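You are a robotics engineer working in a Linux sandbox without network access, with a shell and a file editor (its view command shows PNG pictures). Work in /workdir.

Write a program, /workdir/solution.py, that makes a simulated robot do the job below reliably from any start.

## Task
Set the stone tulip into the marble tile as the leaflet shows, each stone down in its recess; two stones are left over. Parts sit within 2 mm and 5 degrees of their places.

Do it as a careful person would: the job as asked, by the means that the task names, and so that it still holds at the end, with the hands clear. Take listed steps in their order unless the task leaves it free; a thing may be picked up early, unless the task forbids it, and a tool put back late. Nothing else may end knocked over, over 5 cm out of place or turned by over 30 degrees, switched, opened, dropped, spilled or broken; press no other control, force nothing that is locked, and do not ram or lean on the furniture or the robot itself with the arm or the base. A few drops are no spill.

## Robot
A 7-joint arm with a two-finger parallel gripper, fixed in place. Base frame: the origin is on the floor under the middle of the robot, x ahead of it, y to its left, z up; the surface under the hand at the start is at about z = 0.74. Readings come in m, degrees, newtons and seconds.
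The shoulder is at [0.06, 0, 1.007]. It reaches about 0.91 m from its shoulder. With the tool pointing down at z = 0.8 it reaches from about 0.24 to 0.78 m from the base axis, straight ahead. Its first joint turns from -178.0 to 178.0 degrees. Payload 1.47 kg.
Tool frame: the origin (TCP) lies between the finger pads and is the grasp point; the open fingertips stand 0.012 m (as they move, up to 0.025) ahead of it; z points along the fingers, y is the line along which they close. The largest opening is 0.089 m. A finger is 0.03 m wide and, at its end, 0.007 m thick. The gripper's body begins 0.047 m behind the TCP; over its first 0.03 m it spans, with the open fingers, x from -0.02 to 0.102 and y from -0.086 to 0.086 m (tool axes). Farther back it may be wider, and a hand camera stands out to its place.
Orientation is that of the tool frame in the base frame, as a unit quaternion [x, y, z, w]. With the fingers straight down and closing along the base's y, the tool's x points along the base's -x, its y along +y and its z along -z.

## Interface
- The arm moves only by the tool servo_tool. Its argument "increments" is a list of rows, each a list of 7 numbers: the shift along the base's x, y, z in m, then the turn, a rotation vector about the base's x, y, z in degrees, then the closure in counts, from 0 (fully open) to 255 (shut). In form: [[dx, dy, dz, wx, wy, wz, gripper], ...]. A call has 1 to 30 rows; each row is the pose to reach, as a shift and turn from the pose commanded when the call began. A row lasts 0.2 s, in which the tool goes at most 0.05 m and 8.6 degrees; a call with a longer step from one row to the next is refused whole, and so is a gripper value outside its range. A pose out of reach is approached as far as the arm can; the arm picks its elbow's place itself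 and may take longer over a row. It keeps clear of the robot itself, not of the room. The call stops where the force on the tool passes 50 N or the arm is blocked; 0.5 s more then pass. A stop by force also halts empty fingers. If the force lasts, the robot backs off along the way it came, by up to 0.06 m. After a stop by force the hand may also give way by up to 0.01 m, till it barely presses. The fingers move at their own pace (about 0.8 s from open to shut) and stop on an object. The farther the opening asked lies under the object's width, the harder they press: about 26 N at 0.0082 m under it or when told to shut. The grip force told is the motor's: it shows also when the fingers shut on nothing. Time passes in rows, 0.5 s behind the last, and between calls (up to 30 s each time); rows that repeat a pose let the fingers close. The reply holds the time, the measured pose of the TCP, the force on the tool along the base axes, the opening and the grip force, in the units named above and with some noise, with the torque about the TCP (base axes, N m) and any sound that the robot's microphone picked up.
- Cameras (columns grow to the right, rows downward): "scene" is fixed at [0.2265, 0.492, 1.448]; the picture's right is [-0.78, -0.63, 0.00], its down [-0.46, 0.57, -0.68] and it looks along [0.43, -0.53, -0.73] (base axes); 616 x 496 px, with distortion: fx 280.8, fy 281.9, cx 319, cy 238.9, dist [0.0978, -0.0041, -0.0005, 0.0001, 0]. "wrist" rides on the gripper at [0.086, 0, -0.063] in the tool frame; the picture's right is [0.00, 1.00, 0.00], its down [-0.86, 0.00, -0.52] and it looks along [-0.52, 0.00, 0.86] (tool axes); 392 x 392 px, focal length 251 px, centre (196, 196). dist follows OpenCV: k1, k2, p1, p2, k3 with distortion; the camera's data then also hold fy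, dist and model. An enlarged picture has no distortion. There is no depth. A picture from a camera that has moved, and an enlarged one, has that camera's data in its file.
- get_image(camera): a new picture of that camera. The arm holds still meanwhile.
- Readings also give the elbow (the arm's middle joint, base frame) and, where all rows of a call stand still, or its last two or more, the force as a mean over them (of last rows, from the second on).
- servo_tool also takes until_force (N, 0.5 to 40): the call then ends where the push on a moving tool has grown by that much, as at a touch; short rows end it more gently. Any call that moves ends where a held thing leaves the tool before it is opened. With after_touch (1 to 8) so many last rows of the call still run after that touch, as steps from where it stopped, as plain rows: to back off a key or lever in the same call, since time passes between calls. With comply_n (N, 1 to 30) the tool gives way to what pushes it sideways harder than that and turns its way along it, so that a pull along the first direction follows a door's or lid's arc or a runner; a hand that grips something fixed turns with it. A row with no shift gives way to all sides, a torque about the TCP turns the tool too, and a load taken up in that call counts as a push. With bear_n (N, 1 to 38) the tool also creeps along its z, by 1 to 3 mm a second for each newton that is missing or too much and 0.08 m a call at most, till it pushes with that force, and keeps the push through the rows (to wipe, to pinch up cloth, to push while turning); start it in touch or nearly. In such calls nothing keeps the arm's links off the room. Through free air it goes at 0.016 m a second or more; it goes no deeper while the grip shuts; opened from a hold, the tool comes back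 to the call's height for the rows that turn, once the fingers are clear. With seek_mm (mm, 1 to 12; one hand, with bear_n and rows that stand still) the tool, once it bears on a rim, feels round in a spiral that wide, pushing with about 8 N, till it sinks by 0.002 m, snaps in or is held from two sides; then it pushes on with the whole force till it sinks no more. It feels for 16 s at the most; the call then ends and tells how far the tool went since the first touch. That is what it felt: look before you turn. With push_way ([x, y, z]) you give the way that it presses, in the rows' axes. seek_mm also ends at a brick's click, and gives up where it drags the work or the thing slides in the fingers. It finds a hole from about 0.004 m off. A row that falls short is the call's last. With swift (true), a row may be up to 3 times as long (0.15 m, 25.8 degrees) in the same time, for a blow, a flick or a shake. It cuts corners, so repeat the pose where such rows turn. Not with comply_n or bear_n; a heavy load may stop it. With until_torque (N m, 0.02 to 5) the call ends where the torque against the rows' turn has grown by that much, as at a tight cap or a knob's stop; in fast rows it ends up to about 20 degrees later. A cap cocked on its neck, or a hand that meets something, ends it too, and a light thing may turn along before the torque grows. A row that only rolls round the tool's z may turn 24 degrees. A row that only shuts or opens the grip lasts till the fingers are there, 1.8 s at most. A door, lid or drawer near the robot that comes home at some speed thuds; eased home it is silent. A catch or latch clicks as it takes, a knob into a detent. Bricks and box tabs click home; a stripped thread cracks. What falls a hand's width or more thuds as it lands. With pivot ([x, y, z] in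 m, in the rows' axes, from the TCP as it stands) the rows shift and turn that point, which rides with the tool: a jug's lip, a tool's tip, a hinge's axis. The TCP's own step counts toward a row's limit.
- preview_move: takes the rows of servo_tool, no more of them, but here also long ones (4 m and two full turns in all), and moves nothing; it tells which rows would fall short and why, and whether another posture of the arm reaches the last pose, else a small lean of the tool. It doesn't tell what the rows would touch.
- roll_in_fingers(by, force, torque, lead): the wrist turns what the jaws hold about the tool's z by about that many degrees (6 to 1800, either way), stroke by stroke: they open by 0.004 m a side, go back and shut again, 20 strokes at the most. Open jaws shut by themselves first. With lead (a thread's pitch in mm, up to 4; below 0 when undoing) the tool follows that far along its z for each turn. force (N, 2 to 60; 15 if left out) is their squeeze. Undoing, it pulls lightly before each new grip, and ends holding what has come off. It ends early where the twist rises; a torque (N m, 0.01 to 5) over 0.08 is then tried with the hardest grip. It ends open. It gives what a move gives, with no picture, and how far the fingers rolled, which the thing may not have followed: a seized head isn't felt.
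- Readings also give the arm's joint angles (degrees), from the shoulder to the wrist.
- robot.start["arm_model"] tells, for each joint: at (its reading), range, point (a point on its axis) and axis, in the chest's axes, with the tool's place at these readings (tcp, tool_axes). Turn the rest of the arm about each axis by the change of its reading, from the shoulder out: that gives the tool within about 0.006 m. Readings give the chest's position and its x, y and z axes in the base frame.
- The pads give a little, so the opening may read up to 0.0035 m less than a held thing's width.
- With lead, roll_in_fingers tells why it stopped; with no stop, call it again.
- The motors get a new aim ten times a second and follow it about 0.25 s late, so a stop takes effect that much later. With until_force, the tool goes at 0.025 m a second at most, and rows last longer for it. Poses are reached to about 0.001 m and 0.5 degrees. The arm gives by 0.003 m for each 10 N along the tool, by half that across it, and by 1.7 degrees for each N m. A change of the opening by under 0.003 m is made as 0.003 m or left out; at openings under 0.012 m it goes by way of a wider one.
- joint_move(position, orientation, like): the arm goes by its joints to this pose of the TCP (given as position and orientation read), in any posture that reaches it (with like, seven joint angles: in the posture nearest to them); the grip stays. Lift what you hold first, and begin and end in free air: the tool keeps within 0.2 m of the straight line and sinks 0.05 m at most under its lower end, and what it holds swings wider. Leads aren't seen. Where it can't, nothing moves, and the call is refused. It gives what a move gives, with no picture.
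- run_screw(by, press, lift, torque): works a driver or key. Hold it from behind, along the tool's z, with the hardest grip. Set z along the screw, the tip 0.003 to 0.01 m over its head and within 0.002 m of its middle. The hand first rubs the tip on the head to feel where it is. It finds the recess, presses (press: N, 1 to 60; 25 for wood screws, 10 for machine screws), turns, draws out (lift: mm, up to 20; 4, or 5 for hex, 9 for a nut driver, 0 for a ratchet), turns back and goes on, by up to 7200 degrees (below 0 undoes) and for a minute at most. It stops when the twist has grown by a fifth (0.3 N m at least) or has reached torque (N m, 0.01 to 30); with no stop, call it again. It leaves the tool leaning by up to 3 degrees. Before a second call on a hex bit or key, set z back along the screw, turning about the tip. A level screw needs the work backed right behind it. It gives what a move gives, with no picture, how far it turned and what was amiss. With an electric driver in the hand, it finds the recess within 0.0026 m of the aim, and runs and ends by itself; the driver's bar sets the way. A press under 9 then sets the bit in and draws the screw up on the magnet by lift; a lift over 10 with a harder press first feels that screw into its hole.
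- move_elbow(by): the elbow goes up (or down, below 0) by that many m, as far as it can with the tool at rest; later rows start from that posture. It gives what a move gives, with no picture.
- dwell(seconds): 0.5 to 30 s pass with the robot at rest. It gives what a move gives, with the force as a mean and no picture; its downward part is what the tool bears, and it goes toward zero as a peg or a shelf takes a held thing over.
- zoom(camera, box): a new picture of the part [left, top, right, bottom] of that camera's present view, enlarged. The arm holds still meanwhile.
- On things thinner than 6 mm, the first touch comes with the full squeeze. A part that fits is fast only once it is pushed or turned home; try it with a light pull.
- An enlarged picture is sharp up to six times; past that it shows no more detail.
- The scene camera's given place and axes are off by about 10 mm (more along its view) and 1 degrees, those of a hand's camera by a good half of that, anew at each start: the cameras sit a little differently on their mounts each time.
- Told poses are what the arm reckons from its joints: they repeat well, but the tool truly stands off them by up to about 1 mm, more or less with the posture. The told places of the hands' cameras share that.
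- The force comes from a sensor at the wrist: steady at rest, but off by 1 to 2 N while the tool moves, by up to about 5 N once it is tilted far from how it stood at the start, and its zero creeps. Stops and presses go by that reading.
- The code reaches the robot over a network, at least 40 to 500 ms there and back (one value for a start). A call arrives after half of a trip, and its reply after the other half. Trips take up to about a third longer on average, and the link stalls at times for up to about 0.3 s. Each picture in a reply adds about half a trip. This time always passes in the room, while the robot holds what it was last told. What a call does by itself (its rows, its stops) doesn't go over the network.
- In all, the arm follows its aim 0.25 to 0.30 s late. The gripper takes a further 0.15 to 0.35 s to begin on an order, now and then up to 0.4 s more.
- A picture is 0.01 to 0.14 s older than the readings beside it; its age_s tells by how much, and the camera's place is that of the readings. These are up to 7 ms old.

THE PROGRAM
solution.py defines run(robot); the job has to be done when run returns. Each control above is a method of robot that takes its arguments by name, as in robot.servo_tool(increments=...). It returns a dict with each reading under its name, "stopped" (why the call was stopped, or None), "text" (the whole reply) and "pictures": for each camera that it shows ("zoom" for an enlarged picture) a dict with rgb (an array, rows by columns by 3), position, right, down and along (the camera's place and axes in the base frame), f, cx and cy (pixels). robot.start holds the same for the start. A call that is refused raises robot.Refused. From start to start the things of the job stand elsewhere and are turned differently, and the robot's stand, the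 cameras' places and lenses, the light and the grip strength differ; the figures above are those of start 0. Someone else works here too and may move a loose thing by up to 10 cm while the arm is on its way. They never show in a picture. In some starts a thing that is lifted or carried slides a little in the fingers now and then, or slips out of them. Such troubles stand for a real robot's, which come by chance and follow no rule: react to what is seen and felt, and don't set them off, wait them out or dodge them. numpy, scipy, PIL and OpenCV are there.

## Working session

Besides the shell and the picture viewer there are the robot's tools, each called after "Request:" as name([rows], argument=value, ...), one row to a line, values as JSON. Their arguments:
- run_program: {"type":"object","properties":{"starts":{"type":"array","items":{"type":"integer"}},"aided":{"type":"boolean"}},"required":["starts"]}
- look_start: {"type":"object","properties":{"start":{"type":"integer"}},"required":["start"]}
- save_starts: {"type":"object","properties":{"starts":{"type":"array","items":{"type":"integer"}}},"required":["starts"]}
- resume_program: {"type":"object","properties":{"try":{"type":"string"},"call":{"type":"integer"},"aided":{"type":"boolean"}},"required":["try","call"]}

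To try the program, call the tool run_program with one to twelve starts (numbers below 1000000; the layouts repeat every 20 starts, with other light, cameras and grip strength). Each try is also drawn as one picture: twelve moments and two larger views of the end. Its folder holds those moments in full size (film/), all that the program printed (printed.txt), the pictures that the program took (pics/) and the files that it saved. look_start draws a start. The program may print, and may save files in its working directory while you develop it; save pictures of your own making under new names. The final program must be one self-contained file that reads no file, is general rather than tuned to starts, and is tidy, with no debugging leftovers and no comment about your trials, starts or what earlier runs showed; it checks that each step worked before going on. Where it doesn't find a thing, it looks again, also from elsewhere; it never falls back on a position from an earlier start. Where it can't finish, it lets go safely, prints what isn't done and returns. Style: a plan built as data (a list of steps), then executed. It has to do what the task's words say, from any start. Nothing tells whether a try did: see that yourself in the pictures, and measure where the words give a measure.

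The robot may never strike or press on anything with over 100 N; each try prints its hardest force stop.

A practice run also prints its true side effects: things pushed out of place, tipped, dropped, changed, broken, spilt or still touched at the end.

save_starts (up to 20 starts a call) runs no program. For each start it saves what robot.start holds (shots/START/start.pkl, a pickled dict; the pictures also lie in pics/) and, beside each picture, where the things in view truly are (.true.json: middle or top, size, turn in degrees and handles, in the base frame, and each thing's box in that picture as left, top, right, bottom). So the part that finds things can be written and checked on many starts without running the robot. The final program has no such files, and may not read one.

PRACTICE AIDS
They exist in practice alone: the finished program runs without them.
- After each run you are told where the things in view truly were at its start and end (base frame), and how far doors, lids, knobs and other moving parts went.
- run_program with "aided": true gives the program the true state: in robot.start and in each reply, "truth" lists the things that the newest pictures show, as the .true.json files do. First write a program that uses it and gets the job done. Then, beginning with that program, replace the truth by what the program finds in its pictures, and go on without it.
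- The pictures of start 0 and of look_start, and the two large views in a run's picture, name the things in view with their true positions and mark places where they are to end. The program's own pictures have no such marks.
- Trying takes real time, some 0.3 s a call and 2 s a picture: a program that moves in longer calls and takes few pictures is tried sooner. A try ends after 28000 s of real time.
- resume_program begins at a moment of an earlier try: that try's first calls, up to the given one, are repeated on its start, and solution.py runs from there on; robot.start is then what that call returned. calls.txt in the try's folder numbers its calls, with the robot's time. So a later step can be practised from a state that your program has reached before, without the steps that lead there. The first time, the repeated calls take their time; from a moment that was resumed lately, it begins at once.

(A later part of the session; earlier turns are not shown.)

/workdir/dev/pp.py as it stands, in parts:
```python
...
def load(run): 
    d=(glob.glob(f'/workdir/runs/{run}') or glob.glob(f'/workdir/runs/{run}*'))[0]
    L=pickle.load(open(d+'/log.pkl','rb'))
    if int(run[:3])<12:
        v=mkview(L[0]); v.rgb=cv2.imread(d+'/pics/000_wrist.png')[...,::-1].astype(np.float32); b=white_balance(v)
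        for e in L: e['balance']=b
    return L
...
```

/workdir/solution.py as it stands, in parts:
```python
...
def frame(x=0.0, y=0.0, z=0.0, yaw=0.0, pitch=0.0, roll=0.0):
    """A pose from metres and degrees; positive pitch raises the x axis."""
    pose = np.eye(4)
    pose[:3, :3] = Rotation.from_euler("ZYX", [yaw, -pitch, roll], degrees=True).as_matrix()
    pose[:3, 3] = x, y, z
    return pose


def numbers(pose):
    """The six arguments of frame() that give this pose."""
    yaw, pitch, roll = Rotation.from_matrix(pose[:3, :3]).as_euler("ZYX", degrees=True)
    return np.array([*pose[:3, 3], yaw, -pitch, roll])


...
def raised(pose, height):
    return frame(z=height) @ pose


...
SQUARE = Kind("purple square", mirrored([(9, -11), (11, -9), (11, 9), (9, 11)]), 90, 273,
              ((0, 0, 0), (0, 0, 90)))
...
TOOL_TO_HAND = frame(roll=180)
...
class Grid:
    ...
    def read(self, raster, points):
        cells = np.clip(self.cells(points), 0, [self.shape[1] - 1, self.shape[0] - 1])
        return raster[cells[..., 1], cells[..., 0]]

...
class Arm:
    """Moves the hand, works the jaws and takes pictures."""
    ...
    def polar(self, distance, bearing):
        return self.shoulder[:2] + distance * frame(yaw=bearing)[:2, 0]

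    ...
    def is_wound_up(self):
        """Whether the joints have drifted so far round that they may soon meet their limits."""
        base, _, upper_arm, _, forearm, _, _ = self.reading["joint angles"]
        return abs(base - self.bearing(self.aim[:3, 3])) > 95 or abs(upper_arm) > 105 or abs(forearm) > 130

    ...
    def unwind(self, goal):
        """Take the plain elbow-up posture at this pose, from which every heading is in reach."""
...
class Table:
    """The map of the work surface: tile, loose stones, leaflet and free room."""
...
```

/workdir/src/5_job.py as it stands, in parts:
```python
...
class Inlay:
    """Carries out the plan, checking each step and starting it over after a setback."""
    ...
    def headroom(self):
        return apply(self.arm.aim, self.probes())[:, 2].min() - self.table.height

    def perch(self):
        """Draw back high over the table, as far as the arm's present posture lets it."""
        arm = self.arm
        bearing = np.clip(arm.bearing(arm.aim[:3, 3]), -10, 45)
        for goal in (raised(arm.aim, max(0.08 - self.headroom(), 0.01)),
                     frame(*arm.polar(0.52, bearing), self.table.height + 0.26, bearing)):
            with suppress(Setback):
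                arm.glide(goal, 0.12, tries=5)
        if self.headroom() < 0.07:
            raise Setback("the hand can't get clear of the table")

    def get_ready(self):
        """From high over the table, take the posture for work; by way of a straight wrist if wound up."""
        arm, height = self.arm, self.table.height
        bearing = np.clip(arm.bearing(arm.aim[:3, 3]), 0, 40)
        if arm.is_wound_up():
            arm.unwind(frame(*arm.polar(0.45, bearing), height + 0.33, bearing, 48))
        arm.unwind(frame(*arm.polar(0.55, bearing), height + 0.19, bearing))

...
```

```bash
cd /workdir && grep -h "pitch 55\|pitch 50\|pitch 45" runs/01[345]*/printed.txt | grep took | cut -c1-200; cat dev/flips.py dev/chaos.py
```

```text
[ 185.4]  took w 0.058 of 0.0580 grip [-4.56 -0.11 27.78  1.38 44.98 -0.  ] pitch 45 r 0.841 q [22.6, 93.0, 67.4, 36.3, -45.6, 34.9, -39.2]
[ 178.2]  took w 0.02 of 0.0200 grip [ -0.14   7.01  30.22 -88.8   44.97  -0.01] pitch 45 r 0.856 q [30.4, 81.5, 27.1, 40.9, 0.3, 21.1, -39.7]
[  93.5]  took w 0.036 of 0.0365 grip [ 11.32  -0.15 -15.22 178.94 -55.01 179.95] pitch 55 r 0.503 q [-13.8, 63.7, 51.1, 92.0, 0.8, 71.6, -120.7]
[ 257.8]  took w 0.058 of 0.0580 grip [  -8.97    0.34  -13.58   -2.04  -55.   -179.95] pitch 55 r 0.609 q [67.2, 76.0, -63.6, 100.6, 11.3, 36.6, 91.4]
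[ 361.8]  took w 0.058 of 0.0580 grip [ -8.97  -0.22 -13.6    1.38 -54.99 180.  ] pitch 55 r 0.603 q [50.1, 67.6, -59.2, 108.3, -4.8, 26.7, 98.9]
[ 539.5]  took w 0.052 of 0.0520 grip [   9.87   -0.21  -14.19  178.8   -55.05 -179.99] pitch 55 r 0.670 q [19.2, 56.8, -37.3, 114.3, -22.6, -45.7, 42.7]
[ 635.4]  took w 0.052 of 0.0520 grip [ -9.87  -0.02 -14.2    0.13 -55.04 179.99] pitch 55 r 0.610 q [-64.4, 45.9, 46.2, 117.2, -169.8, 24.0, 134.6]
[ 103.4]  took w 0.0364 of 0.0370 grip [  11.28    0.47  -15.18 -177.93  -55.03 -179.98] pitch 55 r 0.643 q [14.7, 54.0, 4.7, 102.6, -72.0, -40.4, 26.0]
[ 210.2]  took w 0.058 of 0.0580 grip [   8.98    0.35  -13.57 -177.59  -55.01 -179.91] pitch 55 r 0.597 q [-73.1, 92.9, 75.8, 97.7, -40.0, 48.5, -76.4]
[ 322.5]  took w 0.058 of 0.0580 grip [   9.      0.1   -13.58 -179.37  -55.05  179.99] pitch 55 r 0.502 q [-56.3, 65.3, 39.6, 93.7, -150.7, -41.4, 56.8]
[ 544.1]  took w 0.0518 of 0.0520 grip [   9.86    0.08  -14.16 -179.85  -55.02  179.83] pitch 55 r 0.692 q [-66.1, 77.7, 56.6, 71.4, -0.5, 50.6, -96.9]
[ 642.0]  took w 0.0518 of 0.0521 grip [  -9.85   -0.29  -14.19    1.91  -55.   -179.9 ] pitch 55 r 0.601 q [7.6, 64.3, -16.8, 64.1, -32.8, 82.7, 129.4]
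[ 790.2]  took w 0.0439 of 0.0440 grip [ 10.64  -0.01 -14.74 179.75 -54.99 179.9 ] pitch 55 r 0.587 q [68.0, 70.0, -62.2, 122.7, 10.9, 6.0, 79.9]
[ 906.0]  took w 0.0439 of 0.0441 grip [-10.65  -0.19 -14.73   0.75 -55.03 179.9 ] pitch 55 r 0.506 q [-44.6, 61.3, 36.9, 79.5, 8.9, 83.8, -131.6]
[1111.3]  took w 0.0238 of 0.0236 grip [  11.83    0.18  -15.6  -179.06  -54.97 -179.98] pitch 55 r 0.713 q [23.0, 73.2, -54.5, 93.1, -40.2, -55.9, 68.3]
[1269.1]  took w 0.0238 of 0.0236 grip [  11.85    0.17  -15.59 -179.24  -55.03  179.97] pitch 55 r 0.530 q [-82.6, 67.8, 65.1, 131.5, -164.8, 23.1, 92.4]
[1448.3]  took w 0.022 of 0.0225 grip [  11.85   -0.32  -15.61  178.61  -54.97 -179.92] pitch 55 r 0.583 q [-36.1, 66.8, 63.0, 131.7, 7.3, -16.2, -84.9]
[1636.2]  took w 0.022 of 0.0227 grip [  11.84    0.45  -15.62 -177.82  -54.96 -180.  ] pitch 55 r 0.544 q [47.8, 23.9, -0.2, 132.6, -145.4, 34.0, 164.1]
[ 109.4]  took w 0.0361 of 0.0363 grip [  11.32    0.15  -15.24 -179.37  -54.97  179.99] pitch 55 r 0.597 q [-14.4, 54.8, 55.5, 119.1, -169.5, 23.0, 119.6]
[ 407.0]  took w 0.0581 of 0.0580 grip [  -8.98   -0.37  -13.59    2.38  -55.03 -179.99] pitch 55 r 0.584 q [28.2, 31.4, -15.4, 121.7, -137.0, 27.9, 164.9]
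[1096.8]  took w 0.0581 of 0.0580 grip [   9.      0.25  -13.58 -178.42  -55.06 -179.99] pitch 55 r 0.476 q [-1.7, 16.5, 2.7, 146.5, -172.1, 38.3, 176.2]
[1253.2]  took w 0.0581 of 0.0582 grip [-17.68   1.56  11.15 173.57 -44.68  -1.56] pitch 45 r 0.503 q [31.7, 31.7, -21.9, 119.8, -50.8, 45.8, 134.0]
[1313.5]  took w 0.0581 of 0.0580 grip [  8.98  -0.12 -13.6  179.18 -55.   179.99] pitch 55 r 0.461 q [-23.6, 47.6, 9.7, 91.8, 29.1, 84.6, -148.8]
[1453.4]  took w 0.0519 of 0.0520 grip [  9.87   0.03 -14.18 179.92 -55.03 179.87] pitch 55 r 0.515 q [-35.5, 34.5, 8.5, 115.7, 64.5, 57.9, -143.5]
[1565.4]  took w 0.0519 of 0.0520 grip [  9.86   0.   -14.17 179.7  -55.01 179.85] pitch 55 r 0.461 q [-55.2, 57.8, 14.9, 96.1, -130.6, -57.3, 35.5]
[1752.8]  took w 0.044 of 0.0442 grip [  10.64    0.38  -14.73 -177.47  -55.03 -179.92] pitch 55 r 0.719 q [8.9, 63.6, 5.6, 64.6, 60.1, 61.0, -118.5]
[1868.4]  took w 0.044 of 0.0441 grip [  10.65    0.2   -14.73 -178.99  -55.03  179.91] pitch 55 r 0.597 q [4.9, 67.7, 38.9, 69.7, 14.0, 75.0, -120.2]
[2057.4]  took w 0.0235 of 0.0237 grip [  11.82    0.47  -15.6  -177.72  -54.97  179.99] pitch 55 r 0.762 q [-5.0, 61.7, 23.0, 89.4, 32.7, -31.4, -42.3]
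[2160.3]  took w 0.0235 of 0.0237 grip [  11.84   -0.34  -15.59  178.45  -55.02 -179.95] pitch 55 r 0.610 q [35.7, 51.6, -36.7, 129.2, -15.2, -51.8, 35.3]
[2430.0]  took w 0.022 of 0.0223 grip [  11.85    0.2   -15.62 -178.9   -54.96 -179.93] pitch 55 r 0.753 q [71.6, 71.5, -51.1, 92.7, 1.7, -6.3, 62.6]
[2635.8]  took w 0.022 of 0.0226 grip [  11.86    0.43  -15.61 -177.97  -55.01  179.98] pitch 55 r 0.601 q [15.9, 33.3, 25.3, 121.5, -160.9, 29.6, 152.8]
[  92.2]  took w 0.036 of 0.0366 grip [ 11.31  -0.17 -15.22 178.81 -55.01 179.93] pitch 55 r 0.503 q [-14.6, 64.9, 52.5, 91.6, -0.9, 71.9, -119.8]
[ 198.7]  took w 0.036 of 0.0371 grip [ 11.27  -0.36 -15.18 177.7  -55.02 179.96] pitch 55 r 0.420 q [150.4, -54.1, -125.7, 116.1, 3.7, 60.8, -124.4]
[ 338.9]  took w 0.058 of 0.0580 grip [  -8.97    0.31  -13.59   -1.92  -54.99 -179.98] pitch 55 r 0.609 q [70.3, 82.8, -68.7, 100.0, 24.7, 39.1, 82.8]
[ 449.5]  took w 0.058 of 0.0580 grip [   8.98    0.29  -13.59 -178.08  -55.01 -179.97] pitch 55 r 0.442 q [-17.2, 31.8, -8.1, 119.9, 59.6, 70.7, -152.9]
[ 630.5]  took w 0.052 of 0.0520 grip [   9.87   -0.22  -14.19  178.76  -55.05 -179.99] pitch 55 r 0.671 q [20.4, 57.6, -38.8, 114.0, -23.3, -45.6, 44.4]
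[ 735.1]  took w 0.052 of 0.0520 grip [  9.86  -0.06 -14.17 179.31 -55.01 179.84] pitch 55 r 0.601 q [-89.3, 92.8, 75.3, 101.6, -43.4, 42.9, -70.5]
[ 863.1]  took w 0.0439 of 0.0440 grip [ -10.65    0.05  -14.73   -0.    -55.02 -179.87] pitch 55 r 0.498 q [-4.3, 60.3, 19.3, 68.8, -43.6, 104.5, 157.3]
[ 967.8]  took w 0.0439 of 0.0441 grip [ -10.64    0.24  -14.74   -1.31  -55.01 -179.93] pitch 55 r 0.451 q [-7.7, 54.1, 32.9, 86.6, -50.3, 103.1, 166.0]
[1163.7]  took w 0.0236 of 0.0236 grip [  11.84   -0.19  -15.6   179.08  -55.   -180.  ] pitch 55 r 0.712 q [-37.1, 79.1, 67.1, 100.9, 33.3, -44.7, -89.9]
[1265.1]  took w 0.0236 of 0.0237 grip [  11.84   -0.31  -15.6   178.54  -55.01 -179.99] pitch 55 r 0.609 q [-28.2, 47.4, -3.7, 120.2, -48.9, -48.1, 13.7]
[1428.8]  took w 0.0221 of 0.0225 grip [  11.86   -0.37  -15.61  178.26  -55.01 -179.99] pitch 55 r 0.539 q [-0.2, 41.9, -11.4, 140.5, -27.6, -59.9, 7.2]
[1533.3]  took w 0.0221 of 0.0225 grip [  11.86   -0.35  -15.61  178.32  -55.01 -179.99] pitch 55 r 0.467 q [36.3, 51.8, -41.0, 154.1, -15.3, -76.4, 31.3]
[ 108.4]  took w 0.0361 of 0.0363 grip [  11.33    0.12  -15.25 -179.47  -54.98 -180.  ] pitch 55 r 0.596 q [-10.0, 49.4, 51.9, 119.7, -170.8, 23.6, 128.2]
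[ 453.5]  took w 0.0581 of 0.0580 grip [   8.98    0.35  -13.59 -177.7   -55.01 -179.98] pitch 55 r 0.584 q [29.1, 31.2, -16.5, 121.6, -137.4, 27.0, 165.4]
[ 560.7]  took w 0.0581 of 0.0580 grip [ -8.98   0.26 -13.59  -1.71 -55.03 179.97] pitch 55 r 0.548 q [17.9, 25.9, -12.6, 130.0, -144.0, 31.2, 168.2]
[ 668.5]  took w 0.0581 of 0.0580 grip [   8.97    0.28  -13.59 -178.26  -55.    179.97] pitch 55 r 0.496 q [-21.9, 65.2, 23.5, 62.2, 8.8, 101.3, -144.6]
[ 897.4]  took w 0.0519 of 0.0520 grip [  9.87  -0.05 -14.19 179.59 -55.04 179.93] pitch 55 r 0.515 q [-96.3, 89.4, 72.8, 118.0, -43.2, 42.7, -73.9]
[1008.7]  took w 0.0519 of 0.0520 grip [   9.87    0.11  -14.19 -179.5   -55.03  179.93] pitch 55 r 0.462 q [-102.2, 69.2, 66.0, 126.3, -14.3, 38.8, -98.0]
[1139.4]  took w 0.044 of 0.0442 grip [  10.62    0.36  -14.74 -177.61  -54.99 -179.91] pitch 55 r 0.719 q [18.8, 65.0, -13.0, 62.6, 75.0, 70.3, -121.2]
[1253.0]  took w 0.044 of 0.0440 grip [ 10.65  -0.04 -14.75 179.72 -55.02 179.95] pitch 55 r 0.600 q [22.8, 47.6, 2.7, 92.3, 60.8, 65.6, -134.9]
[1453.2]  took w 0.0235 of 0.0237 grip [  11.82    0.41  -15.6  -177.94  -54.97 -179.97] pitch 55 r 0.762 q [-14.4, 68.1, 41.2, 85.3, 40.5, -37.0, -65.2]
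[1566.3]  took w 0.024 of 0.0237 grip [  11.83    0.52  -15.59 -177.54  -55.02  179.98] pitch 55 r 0.611 q [37.8, 52.5, -38.3, 129.1, -15.0, -51.9, 37.2]
[1752.6]  took w 0.022 of 0.0223 grip [  11.85    0.2   -15.62 -179.04  -54.96 -180.  ] pitch 55 r 0.754 q [31.5, 53.2, 1.6, 83.1, -103.3, 27.8, 123.8]
[1875.1]  took w 0.022 of 0.0222 grip [  11.88    0.1   -15.61 -179.4   -55.02 -179.93] pitch 55 r 0.602 q [-26.7, 68.1, 61.1, 114.0, -160.7, 14.3, 91.4]
[2058.4]  took w 0.022 of 0.0227 grip [  11.85    0.5   -15.61 -177.55  -55.   -179.99] pitch 55 r 0.556 q [-14.4, 45.3, 54.7, 128.8, -174.2, 26.8, 132.2]
[ 110.0]  took w 0.0365 of 0.0368 grip [ 11.29  -0.26 -15.21 178.37 -55.   179.98] pitch 55 r 0.613 q [72.0, 83.8, -53.4, 42.8, 5.7, 92.1, 114.9]
[ 224.7]  took w 0.0365 of 0.0369 grip [  11.3     0.42  -15.17 -178.23  -55.07  179.98] pitch 55 r 0.599 q [84.6, 77.9, -46.2, 52.0, -1.4, 88.6, 118.6]
[ 384.1]  took w 0.058 of 0.0580 grip [   8.98    0.2   -13.58 -178.83  -55.02  179.96] pitch 55 r 0.606 q [-42.9, 56.7, 39.3, 124.2, -41.2, -26.3, -24.5]
[ 497.1]  took w 0.058 of 0.0580 grip [   8.98    0.06  -13.58 -179.76  -55.01  179.93] pitch 55 r 0.603 q [-47.0, 92.9, 76.5, 95.4, -39.2, 50.6, -77.4]
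[ 692.1]  took w 0.0519 of 0.0521 grip [   9.86    0.3   -14.2  -178.34  -55.03  179.96] pitch 55 r 0.652 q [-42.9, 52.1, 45.1, 106.5, -166.9, 19.2, 128.5]
[ 857.2]  took w 0.0441 of 0.0441 grip [  10.63    0.32  -14.73 -178.31  -55.    179.86] pitch 55 r 0.444 q [-63.6, 38.2, 33.5, 119.5, 36.3, 57.3, -139.6]
[ 965.9]  took w 0.0441 of 0.0440 grip [ -10.65    0.01  -14.74    0.15  -55.   -179.9 ] pitch 55 r 0.435 q [5.9, 28.3, -1.9, 126.0, -61.3, 63.5, 151.5]
[1172.7]  took w 0.0235 of 0.0236 grip [  11.84    0.29  -15.59 -178.7   -55.01  179.94] pitch 55 r 0.496 q [90.8, 24.2, -31.7, 138.1, -122.2, 32.4, 167.0]
[1295.1]  took w 0.0235 of 0.0236 grip [ -11.85   -0.23  -15.59    1.23  -55.03 -179.94] pitch 55 r 0.442 q [32.8, 54.4, 10.2, 77.6, 14.4, 98.7, -156.6]
[1559.5]  took w 0.022 of 0.0220 grip [  11.88   -0.03  -15.62  179.87  -55.01 -179.99] pitch 55 r 0.624 q [-62.4, 59.8, 46.5, 124.4, -22.4, -24.6, -42.1]
[1674.1]  took w 0.022 of 0.0228 grip [ 11.86  -0.51 -15.6  177.53 -55.03 180.  ] pitch 55 r 0.560 q [-76.7, 70.1, 58.5, 112.6, -154.0, -2.2, 71.4]
[1801.8]  took w 0.022 of 0.0221 grip [  11.85   -0.04  -15.63  179.86  -54.93 -179.98] pitch 55 r 0.529 q [-51.5, 32.1, 46.7, 136.9, -170.2, 34.8, 148.0]
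[ 104.3]  took w 0.036 of 0.0365 grip [  11.29    0.26  -15.22 -178.95  -54.95  179.97] pitch 55 r 0.654 q [104.5, 77.7, -62.3, 87.1, 8.5, 42.6, 92.5]
[ 236.1]  took w 0.036 of 0.0368 grip [-11.28   0.39 -15.22  -1.68 -55.   180.  ] pitch 55 r 0.560 q [0.5, 71.3, 55.4, 82.4, -3.1, 69.8, -112.5]
[ 388.1]  took w 0.058 of 0.0580 grip [ -8.98   0.16 -13.57  -1.21 -55.   179.9 ] pitch 55 r 0.655 q [56.2, 71.5, -41.7, 65.6, -15.1, 65.8, 112.0]
[ 498.5]  took w 0.058 of 0.0580 grip [   8.98    0.16  -13.59 -178.94  -55.   -179.98] pitch 55 r 0.541 q [-53.7, 78.8, 65.9, 87.9, -17.3, 69.3, -104.5]
[ 705.1]  took w 0.0519 of 0.0520 grip [  -9.86    0.26  -14.2    -1.48  -55.02 -179.98] pitch 55 r 0.685 q [39.5, 58.3, -38.2, 113.3, 7.6, -29.5, 37.1]
[ 810.0]  took w 0.0519 of 0.0521 grip [  9.85  -0.24 -14.17 178.3  -55.   179.86] pitch 55 r 0.605 q [-78.6, 90.7, 74.2, 100.2, -39.2, 42.9, -73.8]
[ 970.5]  took w 0.044 of 0.0441 grip [-10.66   0.29 -14.73  -1.89 -55.07 179.95] pitch 55 r 0.543 q [-50.9, 85.9, 72.5, 81.6, -26.4, 77.4, -101.7]
[1069.9]  took w 0.044 of 0.0442 grip [ -10.63   -0.43  -14.75    2.14  -55.01 -179.96] pitch 55 r 0.549 q [4.1, 26.3, 15.3, 131.1, -130.3, 41.4, 152.4]
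[1403.3]  took w 0.022 of 0.0225 grip [ 11.85  -0.32 -15.62 178.41 -54.98 179.98] pitch 55 r 0.600 q [39.8, 46.3, -22.0, 131.8, 13.4, -46.0, 17.7]
[1507.0]  took w 0.022 of 0.0221 grip [ 11.88  -0.03 -15.61 179.6  -55.01 179.87] pitch 55 r 0.599 q [-24.6, 36.9, 35.6, 121.7, -164.8, 29.5, 147.0]

# ======== practice only: turn stones over on purpose to exercise the face check ========
_pick = Inlay.pick_out
def _flip(j, step):
    done = _S.setdefault('flipped', set())
    if step.kind not in done:
        done.add(step.kind)
        stone, grip, turn = _pick(j, step)
        j.arm.set_jaws(grip.opening + 0.02); j.travel(raised(stone @ grip.hand, 0.045))
        v = j.arm.look(middle_of(step.kind, stone), 0.08); j.learn_face(v, step.kind, fit_lying_stone(v, step.kind, stone).pose)
        j.turns_left[step.kind] = 3
        _p('CHAOS flip', step.name)
        j.turn_over(step, stone)
    return _pick(j, step)
Inlay.pick_out = _flip

# ======== practice only: let stones fall over the tile to exercise the recovery ========
_aim = Inlay.aim_at_recess
def _chaos(j, step, turn):
    rng = _S.setdefault('rng', np.random.default_rng(int(abs(j.table.tile[0, 3]) * 1e7)))
    done = _S.setdefault('dropped', set())
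    if step.name not in done and rng.random() < 0.5:
        done.add(step.name)
        goal = raised(step.seat(j.table.tile) @ turn @ inv(j.held), CARRY_HEIGHT - TILE_HEIGHT + RECESS_DEPTH)
        sc = rng.choice([0.008, 0.03, 0.06])
        goal = frame(*rng.normal(size=2) * sc) @ goal @ frame(yaw=rng.normal() * 20)
        if j.arm.reaches(goal):
            j.travel(goal)
            _p('CHAOS drop', step.name, _sh(inv(j.table.tile) @ j.arm.pose @ j.held))
            j.arm.set_jaws(j.arm.opening + 0.006); j.arm.set_jaws(0)
            raise Setback('chaos')
    return _aim(j, step, turn)
Inlay.aim_at_recess = _chaos
```

```bash
cd /workdir && ls runs/015_start50 runs/015_start55; awk 'NR>=40 && NR<=75' runs/015_start50/calls.txt | cut -c1-160; grep -h -A3 "PERCH" runs/015_start*/printed.txt | grep -A2 "PERCH.*, -1[3-7][0-9]\.[0-9], [0-9.-]*, [0-9.-]*\]$" | cut -c1-140 | head -90
```

```text
runs/015_start50:
calls.txt
film.png
printed.txt
solution.py

runs/015_start55:
calls.txt
film.png
printed.txt
solution.py
40 90.1 s servo_tool
41 90.4 s zoom
42 93.1 s servo_tool
43 99.5 s servo_tool
44 99.8 s zoom
45 102.3 s servo_tool
46 106.0 s servo_tool
47 108.4 s servo_tool
48 110.6 s servo_tool
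49 114.5 s servo_tool
50 117.9 s servo_tool
51 120.9 s servo_tool
52 122.3 s servo_tool
53 123.5 s servo_tool
54 124.9 s servo_tool
55 126.4 s servo_tool
56 128.4 s servo_tool
57 131.8 s servo_tool
58 134.8 s servo_tool
59 136.2 s servo_tool
60 137.5 s servo_tool
61 144.2 s servo_tool
62 146.4 s servo_tool
63 148.3 s servo_tool
64 151.2 s servo_tool
65 153.7 s servo_tool
66 158.3 s joint_move
67 158.6 s get_image
68 160.3 s joint_move
69 160.6 s get_image
70 162.4 s joint_move
71 162.6 s get_image
72 164.3 s joint_move
73 164.5 s get_image
74 166.4 s joint_move
75 166.7 s get_image
[1131.7]  PERCH [-62.7, 62.1, 70.6, 118.2, -132.1, 35.6, 84.3]
[1138.7]   unwind [4.0, 17.0, 0.6, 101.2, -0.3, 61.8, 0.1] None
[1144.7]  pic121  d [ 0.17  0.08 -0.07 -0.86 -0.   -0.01] sup 0.89 
--
[1477.7]  PERCH [-65.3, 31.7, 52.7, 135.6, -139.0, 9.1, 103.4]
[1485.6]   unwind [0.0, 17.2, 0.1, 101.1, -0.3, 61.9, 0.3] None
[1492.3]   stop stopped in row 18: the force on the tool changed by as much as was ask err [ 0.1 -0.  11.5] F [-0.2, -0.3, -0.1] w 0.0221 
--
[ 108.4]  PERCH [-10.0, 49.4, 51.9, 119.7, -170.8, 23.6, 128.2]
[ 117.9]   unwind [161.1, 25.6, -143.1, 126.9, -127.1, -36.4, 127.9] None
[ 120.9]   unwind [53.6, 66.1, -63.0, 35.7, -125.2, -94.8, 162.3] None
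--
[ 124.9]  PERCH [49.2, 67.5, -45.0, 27.2, -139.6, -95.1, 167.7]
[ 131.8]   unwind [161.8, 25.1, -143.2, 126.3, -128.7, -36.1, 129.7] None
[ 134.8]   unwind [53.4, 66.3, -62.6, 35.1, -125.7, -95.0, 162.8] None
--
[ 146.4]  PERCH [56.2, 67.9, -40.6, 51.7, -141.6, -74.1, 162.0]
[ 158.3]   unwind [-29.4, -34.1, -0.8, 153.4, -1.3, 12.7, 0.8] None
[ 160.3]   unwind [-5.6, -34.3, 0.7, 153.6, 0.5, 12.4, 0.0] None
--
[ 453.5]  PERCH [29.1, 31.2, -16.5, 121.6, -137.4, 27.0, 165.4]
[ 461.1]   unwind [8.5, 16.8, -0.2, 101.8, 0.0, 61.4, 0.0] None
[ 468.5]   stop stopped in row 17: the force on the tool changed by as much as was ask err [-0.2 -0.4 11.7] F [0.1, -0.4, -0.2] w 0.0581 
--
[ 560.7]  PERCH [17.9, 25.9, -12.6, 130.0, -144.0, 31.2, 168.2]
[ 562.7]   stop stopped in row 6: the held thing left the tool; the commanded pose is  err [-0.1  0.3 -0.2] F [-0.1, 0.3, -0.2] w 0.0035 [18
[ 568.0]   unwind [0.1, 17.2, 0.1, 101.0, -0.1, 62.2, -0.1] None
--
[1875.1]  PERCH [-26.7, 68.1, 61.1, 114.0, -160.7, 14.3, 91.4]
[1884.4]   unwind [162.0, 25.5, -143.5, 126.8, -128.0, -35.8, 128.9] None
[1887.6]   unwind [54.2, 65.7, -62.8, 36.9, -125.8, -94.2, 161.5] None
--
[1891.4]  PERCH [49.4, 67.2, -53.9, 28.4, -131.8, -95.2, 165.2]
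[1897.3]   stop SHORT err [ 18.1  14.2 -23.9] F [0.1, 0.0, 0.1] w 0.022 [122.1, 2.1, -84.5, 103.2, -175.6, -44.4, 175.6]
[1899.1]   unwind [165.8, 24.0, -145.7, 126.0, -131.4, -34.7, 132.0] None
--
[1913.9]  PERCH [57.2, 68.6, -45.9, 55.0, -135.1, -71.7, 157.3]
[1926.0]   unwind [-12.9, -34.2, -0.1, 153.6, -0.2, 12.4, -0.1] None
[1927.9]   unwind [11.6, -34.1, 0.5, 153.1, -0.2, 13.3, 0.4] None
--
[2058.4]  PERCH [-14.4, 45.3, 54.7, 128.8, -174.2, 26.8, 132.2]
[2067.3]   unwind [38.9, 17.0, 1.3, 101.4, -0.3, 61.7, -0.1] None
[2074.7]   stop stopped in row 18: the force on the tool changed by as much as was ask err [-0.1  0.1 12. ] F [-0.6, 0.3, 0.6] w 0.022 
--
[ 692.1]  PERCH [-42.9, 52.1, 45.1, 106.5, -166.9, 19.2, 128.5]
[ 700.2]   stop SHORT err [ 23.3   0.3 -23. ] F [-1.0, 0.9, -0.8] w 0.0519 [79.1, 2.5, -79.1, 102.7, -174.2, -44.9, 174.2]
[ 702.9]   unwind [112.9, 30.4, -136.8, 128.6, -117.3, -42.0, 120.1] None
--
[ 710.2]  PERCH [13.8, 67.4, -49.9, 27.6, -135.4, -94.9, 165.4]
[ 717.0]   stop SHORT err [ 22.3   2.5 -21.2] F [-0.8, 1.0, -1.4] w 0.0519 [97.5, 3.2, -95.6, 103.4, -173.8, -44.2, 174.6]
[ 719.4]   unwind [136.8, 21.7, -149.1, 124.7, -137.5, -32.9, 137.5] None
--
[ 734.5]  PERCH [22.2, 68.7, -43.7, 53.7, -137.3, -71.7, 158.0]
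[ 747.0]   unwind [-29.8, -34.2, -0.1, 153.5, -0.1, 12.7, -0.1] None
[ 749.8]   unwind [-5.2, -34.1, 0.2, 153.4, -0.4, 12.8, 0.3] None
--
[1674.1]  PERCH [-76.7, 70.1, 58.5, 112.6, -154.0, -2.2, 71.4]
[1684.3]   unwind [124.2, 24.4, -144.8, 126.2, -130.2, -35.2, 130.9] None
[1687.5]   unwind [12.2, 66.4, -60.3, 33.1, -127.1, -95.1, 163.7] None
--
[1691.4]  PERCH [8.1, 68.0, -51.2, 26.4, -134.0, -95.9, 165.7]
[1697.5]   stop SHORT err [ 22.7  -1.4 -23.2] F [-2.4, 2.1, -1.0] w 0.022 [79.2, 1.9, -81.6, 103.0, -175.9, -44.5, 175.8]
[1699.3]   unwind [130.6, 22.2, -148.6, 125.0, -136.0, -33.2, 136.3] None
--
[1714.3]  PERCH [15.6, 68.8, -43.7, 53.2, -137.6, -72.5, 159.8]
[1728.0]   unwind [-24.5, -34.2, 0.5, 153.5, 0.2, 12.8, 0.1] None
[1729.9]   unwind [0.5, -34.0, 0.7, 153.2, 1.4, 12.9, -1.1] None
--
[1801.8]  PERCH [-51.5, 32.1, 46.7, 136.9, -170.2, 34.8, 148.0]
[1810.7]   unwind [0.1, 17.0, -0.1, 101.3, 0.2, 61.6, -0.1] None
[1818.0]   stop stopped in row 18: the force on the tool changed by as much as was ask err [ 0.4 -0.3 11.8] F [-1.2, -0.4, 1.1] w 0.022 
--
[1922.5]  PERCH [-12.9, 36.1, 32.6, 107.3, -142.3, 11.2, 124.8]
[1930.7]   unwind [21.0, 16.9, 0.1, 101.6, 0.1, 61.5, -0.1] None
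[1933.7]  pic205  d [ 0.51  0.26  0.02  0.02 -0.    0.01] sup 0.88 
--
[1069.9]  PERCH [4.1, 26.3, 15.3, 131.1, -130.3, 41.4, 152.4]
[1077.2]   unwind [11.8, 17.0, 0.5, 101.4, -0.2, 61.6, 0.2] None
[1084.0]   stop stopped in row 18: the force on the tool changed by as much as was ask err [ 0.  -0.1 11.6] F [0.0, 0.0, -0.1] w 0.044 
--
[1507.0]  PERCH [-24.6, 36.9, 35.6, 121.7, -164.8, 29.5, 147.0]
[1515.2]   unwind [12.0, 17.1, 0.5, 101.2, -0.4, 61.8, 0.4] None
[1522.2]   stop stopped in row 18: the force on the tool changed by as much as was ask err [ 0.  -0.1 11.7] F [-0.5, -0.4, -0.1] w 0.022 
```

```bash
cd /workdir && python -c "
import pickle,glob
s=pickle.load(open(sorted(glob.glob('shots/*/start.pkl'))[0],'rb'))
for k,v in s['arm_model'].items(): print(k,v)
"
```

```text
at [80.85, -44.71, -55.59, 120.89, -35.42, 88.68, -144.26]
range [[-175.0, 175.0], [-116.0, 118.0], [-175.0, 175.0], [-3.0, 181.0], [-175.0, 175.0], [-95.0, 178.0], [-175.0, 175.0]]
point [[0.06, 0.0, 0.0], [0.06, 0.0, 0.0], [0.0272, -0.2035, 0.2082], [0.0733, -0.1896, 0.2291], [0.3787, -0.0251, 0.2841], [0.3787, -0.0251, 0.2841], [0.4402, 0.0193, 0.187]]
axis [[0.0, 0.0, 1.0], [-0.9873, 0.159, 0.0], [-0.1119, -0.6946, 0.7106], [-0.4647, 0.6687, 0.5805], [0.8112, 0.5842, -0.0236], [-0.5844, 0.8115, 0.0012], [-0.0013, 0.0006, -1.0]]
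slides [False, False, False, False, False, False, False]
tcp [0.4401, 0.0194, 0.0372]
tool_axes [[-1.0, -0.0003, 0.0013], [-0.0003, 1.0, 0.0006], [-0.0013, 0.0006, -1.0]]
```

```bash
cd /workdir && cat src/[0-8]*.py > solution.py && cat >> solution.py <<'EOF'

def run(robot):
    arm = Arm.__new__(Arm)
    arm.robot = robot; arm.reading = robot.start; arm.aim = arm.pose; arm.closure = 255
    arm.shoulder = np.array([0.06, 0, 1.007])
    print(arm.reading['joint angles'], numbers(arm.pose).round(3))
    b = arm.bearing(arm.aim[:3, 3])
    for d, h, bearing, pitch in [(0.45, .33, b, 48), (0.55, .19, b, 0), (0.55, .30, b, 24), (0.45, .33, b - 30, 48), (0.45, .33, b + 30, 48), (0.45, .33, b - 60, 48)]:
        goal = frame(*arm.polar(d, bearing), 0.74 + h, bearing, pitch)
        tool = goal @ TOOL_TO_HAND
        try:
            r = robot.joint_move(position=tool[:3, 3].tolist(), orientation=Rotation.from_matrix(tool[:3, :3]).as_quat().tolist(), like=[float(bearing), 0., 0., 120., 0., 45., 0.])
            print('ok', d, h, bearing, pitch, r['joint angles'], r['text'][:300]); break
        except robot.Refused as e:
            print('refused', d, h, bearing, pitch, e)
EOF
```

```text
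(no output)
```

Request:
resume_program(try="015_start50", call=49)

```text
start 50: the program ran to its end; ended at 116 s after 6 calls; force stops 0; side effects: wj inlay vase is still touched; picture: runs/016_start50/film.png
truly, at the start (base frame, m): marble tile middle [0.532, 0.233, 0.749], turned -179.0 degrees; blue vase stone middle [0.467, 0.435, 0.746], turned 56.0 degrees; green leaf stone middle [0.637, 0.08, 0.746], turned 168.0 degrees; green leaf stone middle [0.615, 0.536, 0.746], turned 7.0 degrees; red petal stone middle [0.569, -0.069, 0.746], turned 65.0 degrees; orange teardrop stone middle [0.703, 0.32, 0.747], turned 98.0 degrees; orange teardrop stone middle [0.575, -0.182, 0.747], turned 150.0 degrees; teal round stone middle [0.819, 0.059, 0.746], turned -110.0 degrees; teal round stone middle [0.455, 0.501, 0.746], turned 39.0 degrees; purple square stone middle [0.719, 0.364, 0.746], turned -89.0 degrees; purple square stone middle [0.566, 0.09, 0.746], turned -85.0 degrees
truly, at the end (base frame, m): marble tile middle [0.532, 0.233, 0.749], turned -179.0 degrees; blue vase stone middle [0.419, 0.359, 0.979], turned 46.0 degrees; green leaf stone middle [0.637, 0.08, 0.746], turned 168.0 degrees; green leaf stone middle [0.615, 0.536, 0.746], turned 7.0 degrees; red petal stone middle [0.569, -0.069, 0.746], turned 65.0 degrees; orange teardrop stone middle [0.703, 0.32, 0.747], turned 98.0 degrees; orange teardrop stone middle [0.575, -0.182, 0.747], turned 150.0 degrees; teal round stone middle [0.819, 0.059, 0.746], turned -110.0 degrees; teal round stone middle [0.455, 0.501, 0.746], turned 39.0 degrees; purple square stone middle [0.566, 0.09, 0.746], turned -85.0 degrees; yellow petal stone middle [0.72, 0.48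, 0.746], turned -75.0 degrees
[58.4, 52.7, -45.3, 41.3, -145.2, -95.0, 165.1] [ 4.2700e-01  3.6800e-01  1.0010e+00  4.5178e+01 -1.8000e-02  2.5600e-01]
refused 0.45 0.33 45.03897141251342 48 it found no way there; nothing moved
refused 0.55 0.19 45.03897141251342 0 it found no way there; nothing moved
refused 0.55 0.3 45.03897141251342 24 it found no way there; nothing moved
refused 0.45 0.33 15.038971412513419 48 it found no way there; nothing moved
refused 0.45 0.33 75.03897141251342 48 it found no way there; nothing moved
refused 0.45 0.33 -14.961028587486581 48 it found no way there; nothing moved
```

Request:
resume_program(try="015_start50", call=50)

```text
start 50: the program ran to its end; ended at 119 s after 6 calls; force stops 0; side effects: wj inlay vase is still touched; picture: runs/017_start50/film.png
truly, at the start (base frame, m): marble tile middle [0.532, 0.233, 0.749], turned -179.0 degrees; blue vase stone middle [0.467, 0.435, 0.746], turned 56.0 degrees; green leaf stone middle [0.637, 0.08, 0.746], turned 168.0 degrees; green leaf stone middle [0.615, 0.536, 0.746], turned 7.0 degrees; red petal stone middle [0.569, -0.069, 0.746], turned 65.0 degrees; orange teardrop stone middle [0.703, 0.32, 0.747], turned 98.0 degrees; orange teardrop stone middle [0.575, -0.182, 0.747], turned 150.0 degrees; teal round stone middle [0.819, 0.059, 0.746], turned -110.0 degrees; teal round stone middle [0.455, 0.501, 0.746], turned 39.0 degrees; purple square stone middle [0.719, 0.364, 0.746], turned -89.0 degrees; purple square stone middle [0.566, 0.09, 0.746], turned -85.0 degrees
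truly, at the end (base frame, m): marble tile middle [0.532, 0.233, 0.749], turned -179.0 degrees; blue vase stone middle [0.412, 0.296, 1.043], turned 40.0 degrees; green leaf stone middle [0.637, 0.08, 0.746], turned 168.0 degrees; green leaf stone middle [0.615, 0.536, 0.746], turned 7.0 degrees; red petal stone middle [0.569, -0.069, 0.746], turned 65.0 degrees; orange teardrop stone middle [0.703, 0.32, 0.747], turned 98.0 degrees; orange teardrop stone middle [0.575, -0.182, 0.747], turned 150.0 degrees; teal round stone middle [0.819, 0.059, 0.746], turned -110.0 degrees; teal round stone middle [0.455, 0.501, 0.746], turned 39.0 degrees; purple square stone middle [0.719, 0.364, 0.746], turned -89.0 degrees; purple square stone middle [0.566, 0.09, 0.746], turned -85.0 degrees
[161.2, 25.3, -143.1, 126.6, -127.4, -36.5, 128.2] [ 0.405  0.289  1.07  40.23  47.872 -0.064]
refused 0.45 0.33 39.99475689026079 48 it found no way there; nothing moved
refused 0.55 0.19 39.99475689026079 0 it found no way there; nothing moved
refused 0.55 0.3 39.99475689026079 24 it found no way there; nothing moved
refused 0.45 0.33 9.994756890260788 48 it found no way there; nothing moved
refused 0.45 0.33 69.99475689026079 48 it found no way there; nothing moved
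refused 0.45 0.33 -20.00524310973921 48 it found no way there; nothing moved
```

Request:
resume_program(try="015_start50", call=65)

```text
start 50: the program ran to its end; ended at 157 s after 1 calls; force stops 0; side effects: none; picture: runs/018_start50/film.png
truly, at the start (base frame, m): marble tile middle [0.532, 0.233, 0.749], turned -179.0 degrees; blue vase stone middle [0.467, 0.435, 0.746], turned 56.0 degrees; green leaf stone middle [0.637, 0.08, 0.746], turned 168.0 degrees; green leaf stone middle [0.615, 0.536, 0.746], turned 7.0 degrees; red petal stone middle [0.569, -0.069, 0.746], turned 65.0 degrees; orange teardrop stone middle [0.703, 0.32, 0.747], turned 98.0 degrees; orange teardrop stone middle [0.575, -0.182, 0.747], turned 150.0 degrees; teal round stone middle [0.819, 0.059, 0.746], turned -110.0 degrees; teal round stone middle [0.455, 0.501, 0.746], turned 39.0 degrees; purple square stone middle [0.719, 0.364, 0.746], turned -89.0 degrees; purple square stone middle [0.566, 0.09, 0.746], turned -85.0 degrees
truly, at the end (base frame, m): marble tile middle [0.532, 0.233, 0.749], turned -179.0 degrees; blue vase stone middle [0.443, 0.353, 0.746], turned 41.0 degrees; green leaf stone middle [0.637, 0.08, 0.746], turned 168.0 degrees; green leaf stone middle [0.615, 0.536, 0.746], turned 7.0 degrees; red petal stone middle [0.569, -0.069, 0.746], turned 65.0 degrees; orange teardrop stone middle [0.703, 0.32, 0.747], turned 98.0 degrees; orange teardrop stone middle [0.575, -0.182, 0.747], turned 150.0 degrees; teal round stone middle [0.819, 0.059, 0.746], turned -110.0 degrees; teal round stone middle [0.455, 0.501, 0.746], turned 39.0 degrees; purple square stone middle [0.719, 0.364, 0.746], turned -89.0 degrees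; purple square stone middle [0.566, 0.09, 0.746], turned -85.0 degrees
[55.8, 54.0, -49.1, 41.0, -142.0, -95.8, 164.1] [ 0.448  0.346  0.998 41.837 -0.428  0.164]
ok 0.45 0.33 41.74151324067011 48 [41.3, -34.2, 0.5, 153.6, 0.8, 12.6, -0.8] t: 157.1
position: [0.3954, 0.2993, 1.0701]
orientation: [0.853, 0.327, 0.38, -0.144]
ft_force: [0.1, -0.2, -0.2]
moment: [0.04, -0.02, 0.02]
width: 0.0889
grip_force: 0.1
joint angles: [41.3, -34.2, 0.5, 153.6, 0.8, 12.6, -0.8]
elbow: [-0.031, -0.0801, 1.2789]
chest position: [-0.0002, -0.0001, 1.0
```

Request:
resume_program(try="015_start50", call=48)

```text
start 50: the program ran to its end; ended at 115 s after 2 calls; force stops 0; side effects: wj inlay vase is still touched; picture: runs/019_start50/film.png
truly, at the start (base frame, m): marble tile middle [0.532, 0.233, 0.749], turned -179.0 degrees; blue vase stone middle [0.467, 0.435, 0.746], turned 56.0 degrees; green leaf stone middle [0.637, 0.08, 0.746], turned 168.0 degrees; green leaf stone middle [0.615, 0.536, 0.746], turned 7.0 degrees; red petal stone middle [0.569, -0.069, 0.746], turned 65.0 degrees; orange teardrop stone middle [0.703, 0.32, 0.747], turned 98.0 degrees; orange teardrop stone middle [0.575, -0.182, 0.747], turned 150.0 degrees; teal round stone middle [0.819, 0.059, 0.746], turned -110.0 degrees; teal round stone middle [0.455, 0.501, 0.746], turned 39.0 degrees; purple square stone middle [0.719, 0.364, 0.746], turned -89.0 degrees; purple square stone middle [0.566, 0.09, 0.746], turned -85.0 degrees
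truly, at the end (base frame, m): marble tile middle [0.532, 0.233, 0.749], turned -179.0 degrees; blue vase stone middle [0.429, 0.392, 0.909], turned 47.0 degrees; green leaf stone middle [0.637, 0.08, 0.746], turned 168.0 degrees; green leaf stone middle [0.615, 0.536, 0.746], turned 7.0 degrees; red petal stone middle [0.569, -0.069, 0.746], turned 65.0 degrees; orange teardrop stone middle [0.703, 0.32, 0.747], turned 98.0 degrees; orange teardrop stone middle [0.575, -0.182, 0.747], turned 150.0 degrees; teal round stone middle [0.819, 0.059, 0.746], turned -110.0 degrees; teal round stone middle [0.455, 0.501, 0.746], turned 39.0 degrees; purple square stone middle [0.566, 0.09, 0.746], turned -85.0 degrees; yellow petal stone middle [0.72, 0.48, 0.746], turned -75.0 degrees
[-15.7, 38.7, 58.9, 120.8, -160.1, 15.4, 124.3] [ 0.461  0.426  0.849 55.123 54.871 -0.169]
refused 0.45 0.33 46.77974599203243 48 it found no way there; nothing moved
ok 0.55 0.19 46.77974599203243 0 [46.4, 16.9, 0.4, 101.5, -0.3, 61.4, 0.2] t: 115.3
position: [0.4368, 0.4007, 0.9302]
orientation: [0.918, 0.397, 0.001, 0.0]
ft_force: [0.0, -0.2, -1.1]
moment: [0.03, 0.02, -0.01]
width: 0.0361
grip_force: 19.6
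joint angles: [46.4, 16.9, 0.4, 101.5, -0.3, 61.4, 0.2]
elbow: [0.1532, 0.0991, 1.2721]
chest position: [-0.0002, -0.0001, 1.0069
```

```bash
cd /workdir && cp -r src src_v3 && python - <<'EOF'
import re
p='src/5_job.py'; s=open(p).read()
s=s.replace('''        bearing = np.clip(arm.bearing(arm.aim[:3, 3]), -10, 45)
        for goal in (raised(arm.aim, max(0.08 - self.headroom(), 0.01)),
                     frame(*arm.polar(0.52, bearing), self.table.height + 0.26, bearing)):
''','''        bearing = np.clip(arm.bearing(arm.aim[:3, 3]), -10, 45)
        pitch = 0 if self.held is None else numbers(arm.aim)[4]
        for goal in (raised(arm.aim, max(0.08 - self.headroom(), 0.01)),
                     frame(*arm.polar(0.52, bearing), self.table.height + 0.26, bearing, pitch)):
''')
s=s.replace('''        if arm.is_wound_up():
            arm.unwind(frame(*arm.polar(0.45''','''        if arm.is_wound_up() and self.held is None:
            arm.unwind(frame(*arm.polar(0.45''')
open(p,'w').write(s)
EOF
cat src/[0-8]*.py > solution.py && cat >> solution.py <<'EOF'

def run(robot):
    arm = Arm.__new__(Arm)
    arm.robot = robot; arm.reading = robot.start; arm.aim = arm.pose; arm.closure = 255
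    arm.shoulder = np.array([0.06, 0, 1.007])
    job = Inlay.__new__(Inlay); job.arm = arm; job.table = Table(); job.kind = SQUARE; job.held = frame(z=-0.02)
    print(arm.reading['joint angles'], numbers(arm.pose).round(3))
    job.perch()
    print(arm.reading['joint angles'], numbers(arm.pose).round(3))
    job.get_ready()
    print(arm.reading['joint angles'], numbers(arm.pose).round(3), arm.opening)
EOF
for t in 108.4 453.5 1875.1 2058.4; do grep " $t s" runs/015_start50/calls.txt; done; for t in 692.1 1674.1 1801.8; do grep " $t s" runs/015_start55/calls.txt; done
```

```text
47 108.4 s servo_tool
219 453.5 s servo_tool
808 1875.1 s servo_tool
886 2058.4 s servo_tool
273 692.1 s servo_tool
682 1674.1 s servo_tool
740 1801.8 s servo_tool
```

Request:
resume_program(try="015_start50", call=47)

```text
start 50: the program ran to its end; ended at 118 s after 4 calls; force stops 0; side effects: wj inlay vase is still touched; picture: runs/020_start50/film.png
truly, at the start (base frame, m): marble tile middle [0.532, 0.233, 0.749], turned -179.0 degrees; blue vase stone middle [0.467, 0.435, 0.746], turned 56.0 degrees; green leaf stone middle [0.637, 0.08, 0.746], turned 168.0 degrees; green leaf stone middle [0.615, 0.536, 0.746], turned 7.0 degrees; red petal stone middle [0.569, -0.069, 0.746], turned 65.0 degrees; orange teardrop stone middle [0.703, 0.32, 0.747], turned 98.0 degrees; orange teardrop stone middle [0.575, -0.182, 0.747], turned 150.0 degrees; teal round stone middle [0.819, 0.059, 0.746], turned -110.0 degrees; teal round stone middle [0.455, 0.501, 0.746], turned 39.0 degrees; purple square stone middle [0.719, 0.364, 0.746], turned -89.0 degrees; purple square stone middle [0.566, 0.09, 0.746], turned -85.0 degrees
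truly, at the end (base frame, m): marble tile middle [0.532, 0.233, 0.749], turned -179.0 degrees; blue vase stone middle [0.473, 0.346, 0.908], turned 41.0 degrees; green leaf stone middle [0.637, 0.08, 0.746], turned 168.0 degrees; green leaf stone middle [0.615, 0.536, 0.746], turned 7.0 degrees; red petal stone middle [0.569, -0.069, 0.746], turned 65.0 degrees; orange teardrop stone middle [0.703, 0.32, 0.747], turned 98.0 degrees; orange teardrop stone middle [0.575, -0.182, 0.747], turned 150.0 degrees; teal round stone middle [0.819, 0.059, 0.746], turned -110.0 degrees; teal round stone middle [0.455, 0.501, 0.746], turned 39.0 degrees; purple square stone middle [0.566, 0.09, 0.746], turned -85.0 degrees; yellow petal stone middle [0.72, 0.48, 0.746], turned -75.0 degrees; leaflet middle [0.921, 0.336, 0.873], turned -76.0 degrees
[-10.0, 49.4, 51.9, 119.7, -170.8, 23.6, 128.2] [ 4.6100e-01  4.2600e-01  7.6900e-01  5.5042e+01  5.4918e+01 -1.2000e-02]
[-93.5, 9.8, 130.6, 130.7, -130.5, -2.5, 120.1] [ 4.2700e-01  3.6800e-01  1.0000e+00  4.5187e+01  5.4672e+01 -5.2000e-02]
[-13.1, 33.1, 65.6, 99.7, -32.3, 68.7, 21.3] [ 0.482  0.354  0.93  39.986 -0.    -0.   ] 0.0361
```

Request:
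resume_program(try="015_start55", call=273)

```text
start 55: the program ran to its end; ended at 702 s after 4 calls; force stops 0; side effects: wj inlay petal is still touched; picture: runs/021_start55/film.png
truly, at the start (base frame, m): marble tile middle [0.395, 0.16, 0.749], turned 110.0 degrees; blue vase stone middle [0.554, 0.362, 0.746], turned -72.0 degrees; green leaf stone middle [0.655, 0.109, 0.746], turned -139.0 degrees; green leaf stone middle [0.574, 0.444, 0.746], turned -97.0 degrees; red petal stone middle [0.71, 0.037, 0.746], turned 12.0 degrees; orange teardrop stone middle [0.658, 0.364, 0.747], turned -79.0 degrees; orange teardrop stone middle [0.498, -0.071, 0.747], turned 82.0 degrees; teal round stone middle [0.742, -0.065, 0.746], turned 34.0 degrees; teal round stone middle [0.396, 0.364, 0.746], turned 18.0 degrees; purple square stone middle [0.731, 0.257, 0.746], turned -180.0 degrees; purple square stone middle [0.679, -0.078, 0.746], turned -160.0 degrees; black round stone middle [0.625, -0.13, 0.746], turned -90.0 degrees
truly, at the end (base frame, m): marble tile middle [0.395, 0.16, 0.749], turned 110.0 degrees; blue vase stone middle [0.459, 0.184, 0.759], turned 110.0 degrees; green leaf stone middle [0.427, 0.125, 0.759], turned -18.0 degrees; green leaf stone middle [0.396, 0.208, 0.759], turned -121.0 degrees; red petal stone middle [0.597, 0.029, 0.91], turned 6.0 degrees; orange teardrop stone middle [0.658, 0.364, 0.747], turned -79.0 degrees; orange teardrop stone middle [0.498, -0.071, 0.747], turned 82.0 degrees; teal round stone middle [0.742, -0.065, 0.746], turned 34.0 degrees; teal round stone middle [0.396, 0.364, 0.746], turned 18.0 degrees; purple square stone middle [0.731, 0.257, 0.746], turned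 -180.0 degrees; purple square stone middle [0.679, -0.078, 0.746], turned -160.0 degrees; black round stone middle [0.625, -0.13, 0.746], turned -90.0 degrees; leaflet middle [0.942, 0.155, 0.873], turned -93.0 degrees
[-42.9, 52.1, 45.1, 106.5, -166.9, 19.2, 128.5] [7.0000e-01 3.5000e-02 7.6800e-01 9.6940e+00 5.4994e+01 2.5600e-01]
[-140.6, 8.7, 136.4, 129.6, -136.1, -3.2, 127.2] [ 5.7900e-01  2.9000e-02  1.0000e+00  3.3200e+00  5.4922e+01 -1.7600e-01]
[-50.2, 33.5, 66.1, 99.5, -32.8, 69.2, 21.6] [ 0.609  0.03   0.93   3.322 -0.232 -0.108] 0.0519
```

Request:
resume_program(try="015_start50", call=219)

```text
start 50: the program ran to its end; ended at 464 s after 3 calls; force stops 0; side effects: none; picture: runs/022_start50/film.png
truly, at the start (base frame, m): marble tile middle [0.532, 0.233, 0.749], turned -179.0 degrees; blue vase stone middle [0.467, 0.435, 0.746], turned 56.0 degrees; green leaf stone middle [0.637, 0.08, 0.746], turned 168.0 degrees; green leaf stone middle [0.615, 0.536, 0.746], turned 7.0 degrees; red petal stone middle [0.569, -0.069, 0.746], turned 65.0 degrees; orange teardrop stone middle [0.703, 0.32, 0.747], turned 98.0 degrees; orange teardrop stone middle [0.575, -0.182, 0.747], turned 150.0 degrees; teal round stone middle [0.819, 0.059, 0.746], turned -110.0 degrees; teal round stone middle [0.455, 0.501, 0.746], turned 39.0 degrees; purple square stone middle [0.719, 0.364, 0.746], turned -89.0 degrees; purple square stone middle [0.566, 0.09, 0.746], turned -85.0 degrees
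truly, at the end (base frame, m): marble tile middle [0.532, 0.233, 0.749], turned -179.0 degrees; blue vase stone middle [0.491, 0.563, 0.746], turned -119.0 degrees; green leaf stone middle [0.637, 0.081, 0.747], turned 168.0 degrees; green leaf stone middle [0.615, 0.536, 0.746], turned 7.0 degrees; red petal stone middle [0.569, -0.069, 0.746], turned 65.0 degrees; orange teardrop stone middle [0.703, 0.32, 0.747], turned 98.0 degrees; orange teardrop stone middle [0.575, -0.182, 0.747], turned 150.0 degrees; teal round stone middle [0.819, 0.059, 0.746], turned -110.0 degrees; purple square stone middle [0.566, 0.09, 0.746], turned -85.0 degrees; black round stone middle [0.625, -0.08, 0.746], turned -90.0 degrees; leaflet middle [0.921, 0.336, 0.873], turned -76.0 degrees
[29.4, 31.8, -16.5, 121.6, -137.1, 28.0, 165.8] [  0.63    0.084   0.765 -14.614  55.394   0.143]
[28.3, -6.2, -24.4, 126.2, -157.1, -4.9, 152.7] [ 0.575  0.075  1.     8.316 55.081 -0.067]
[8.1, 16.9, 0.2, 101.6, 0.0, 61.3, 0.0] [0.604 0.079 0.93  8.261 0.237 0.098] 0.0
```

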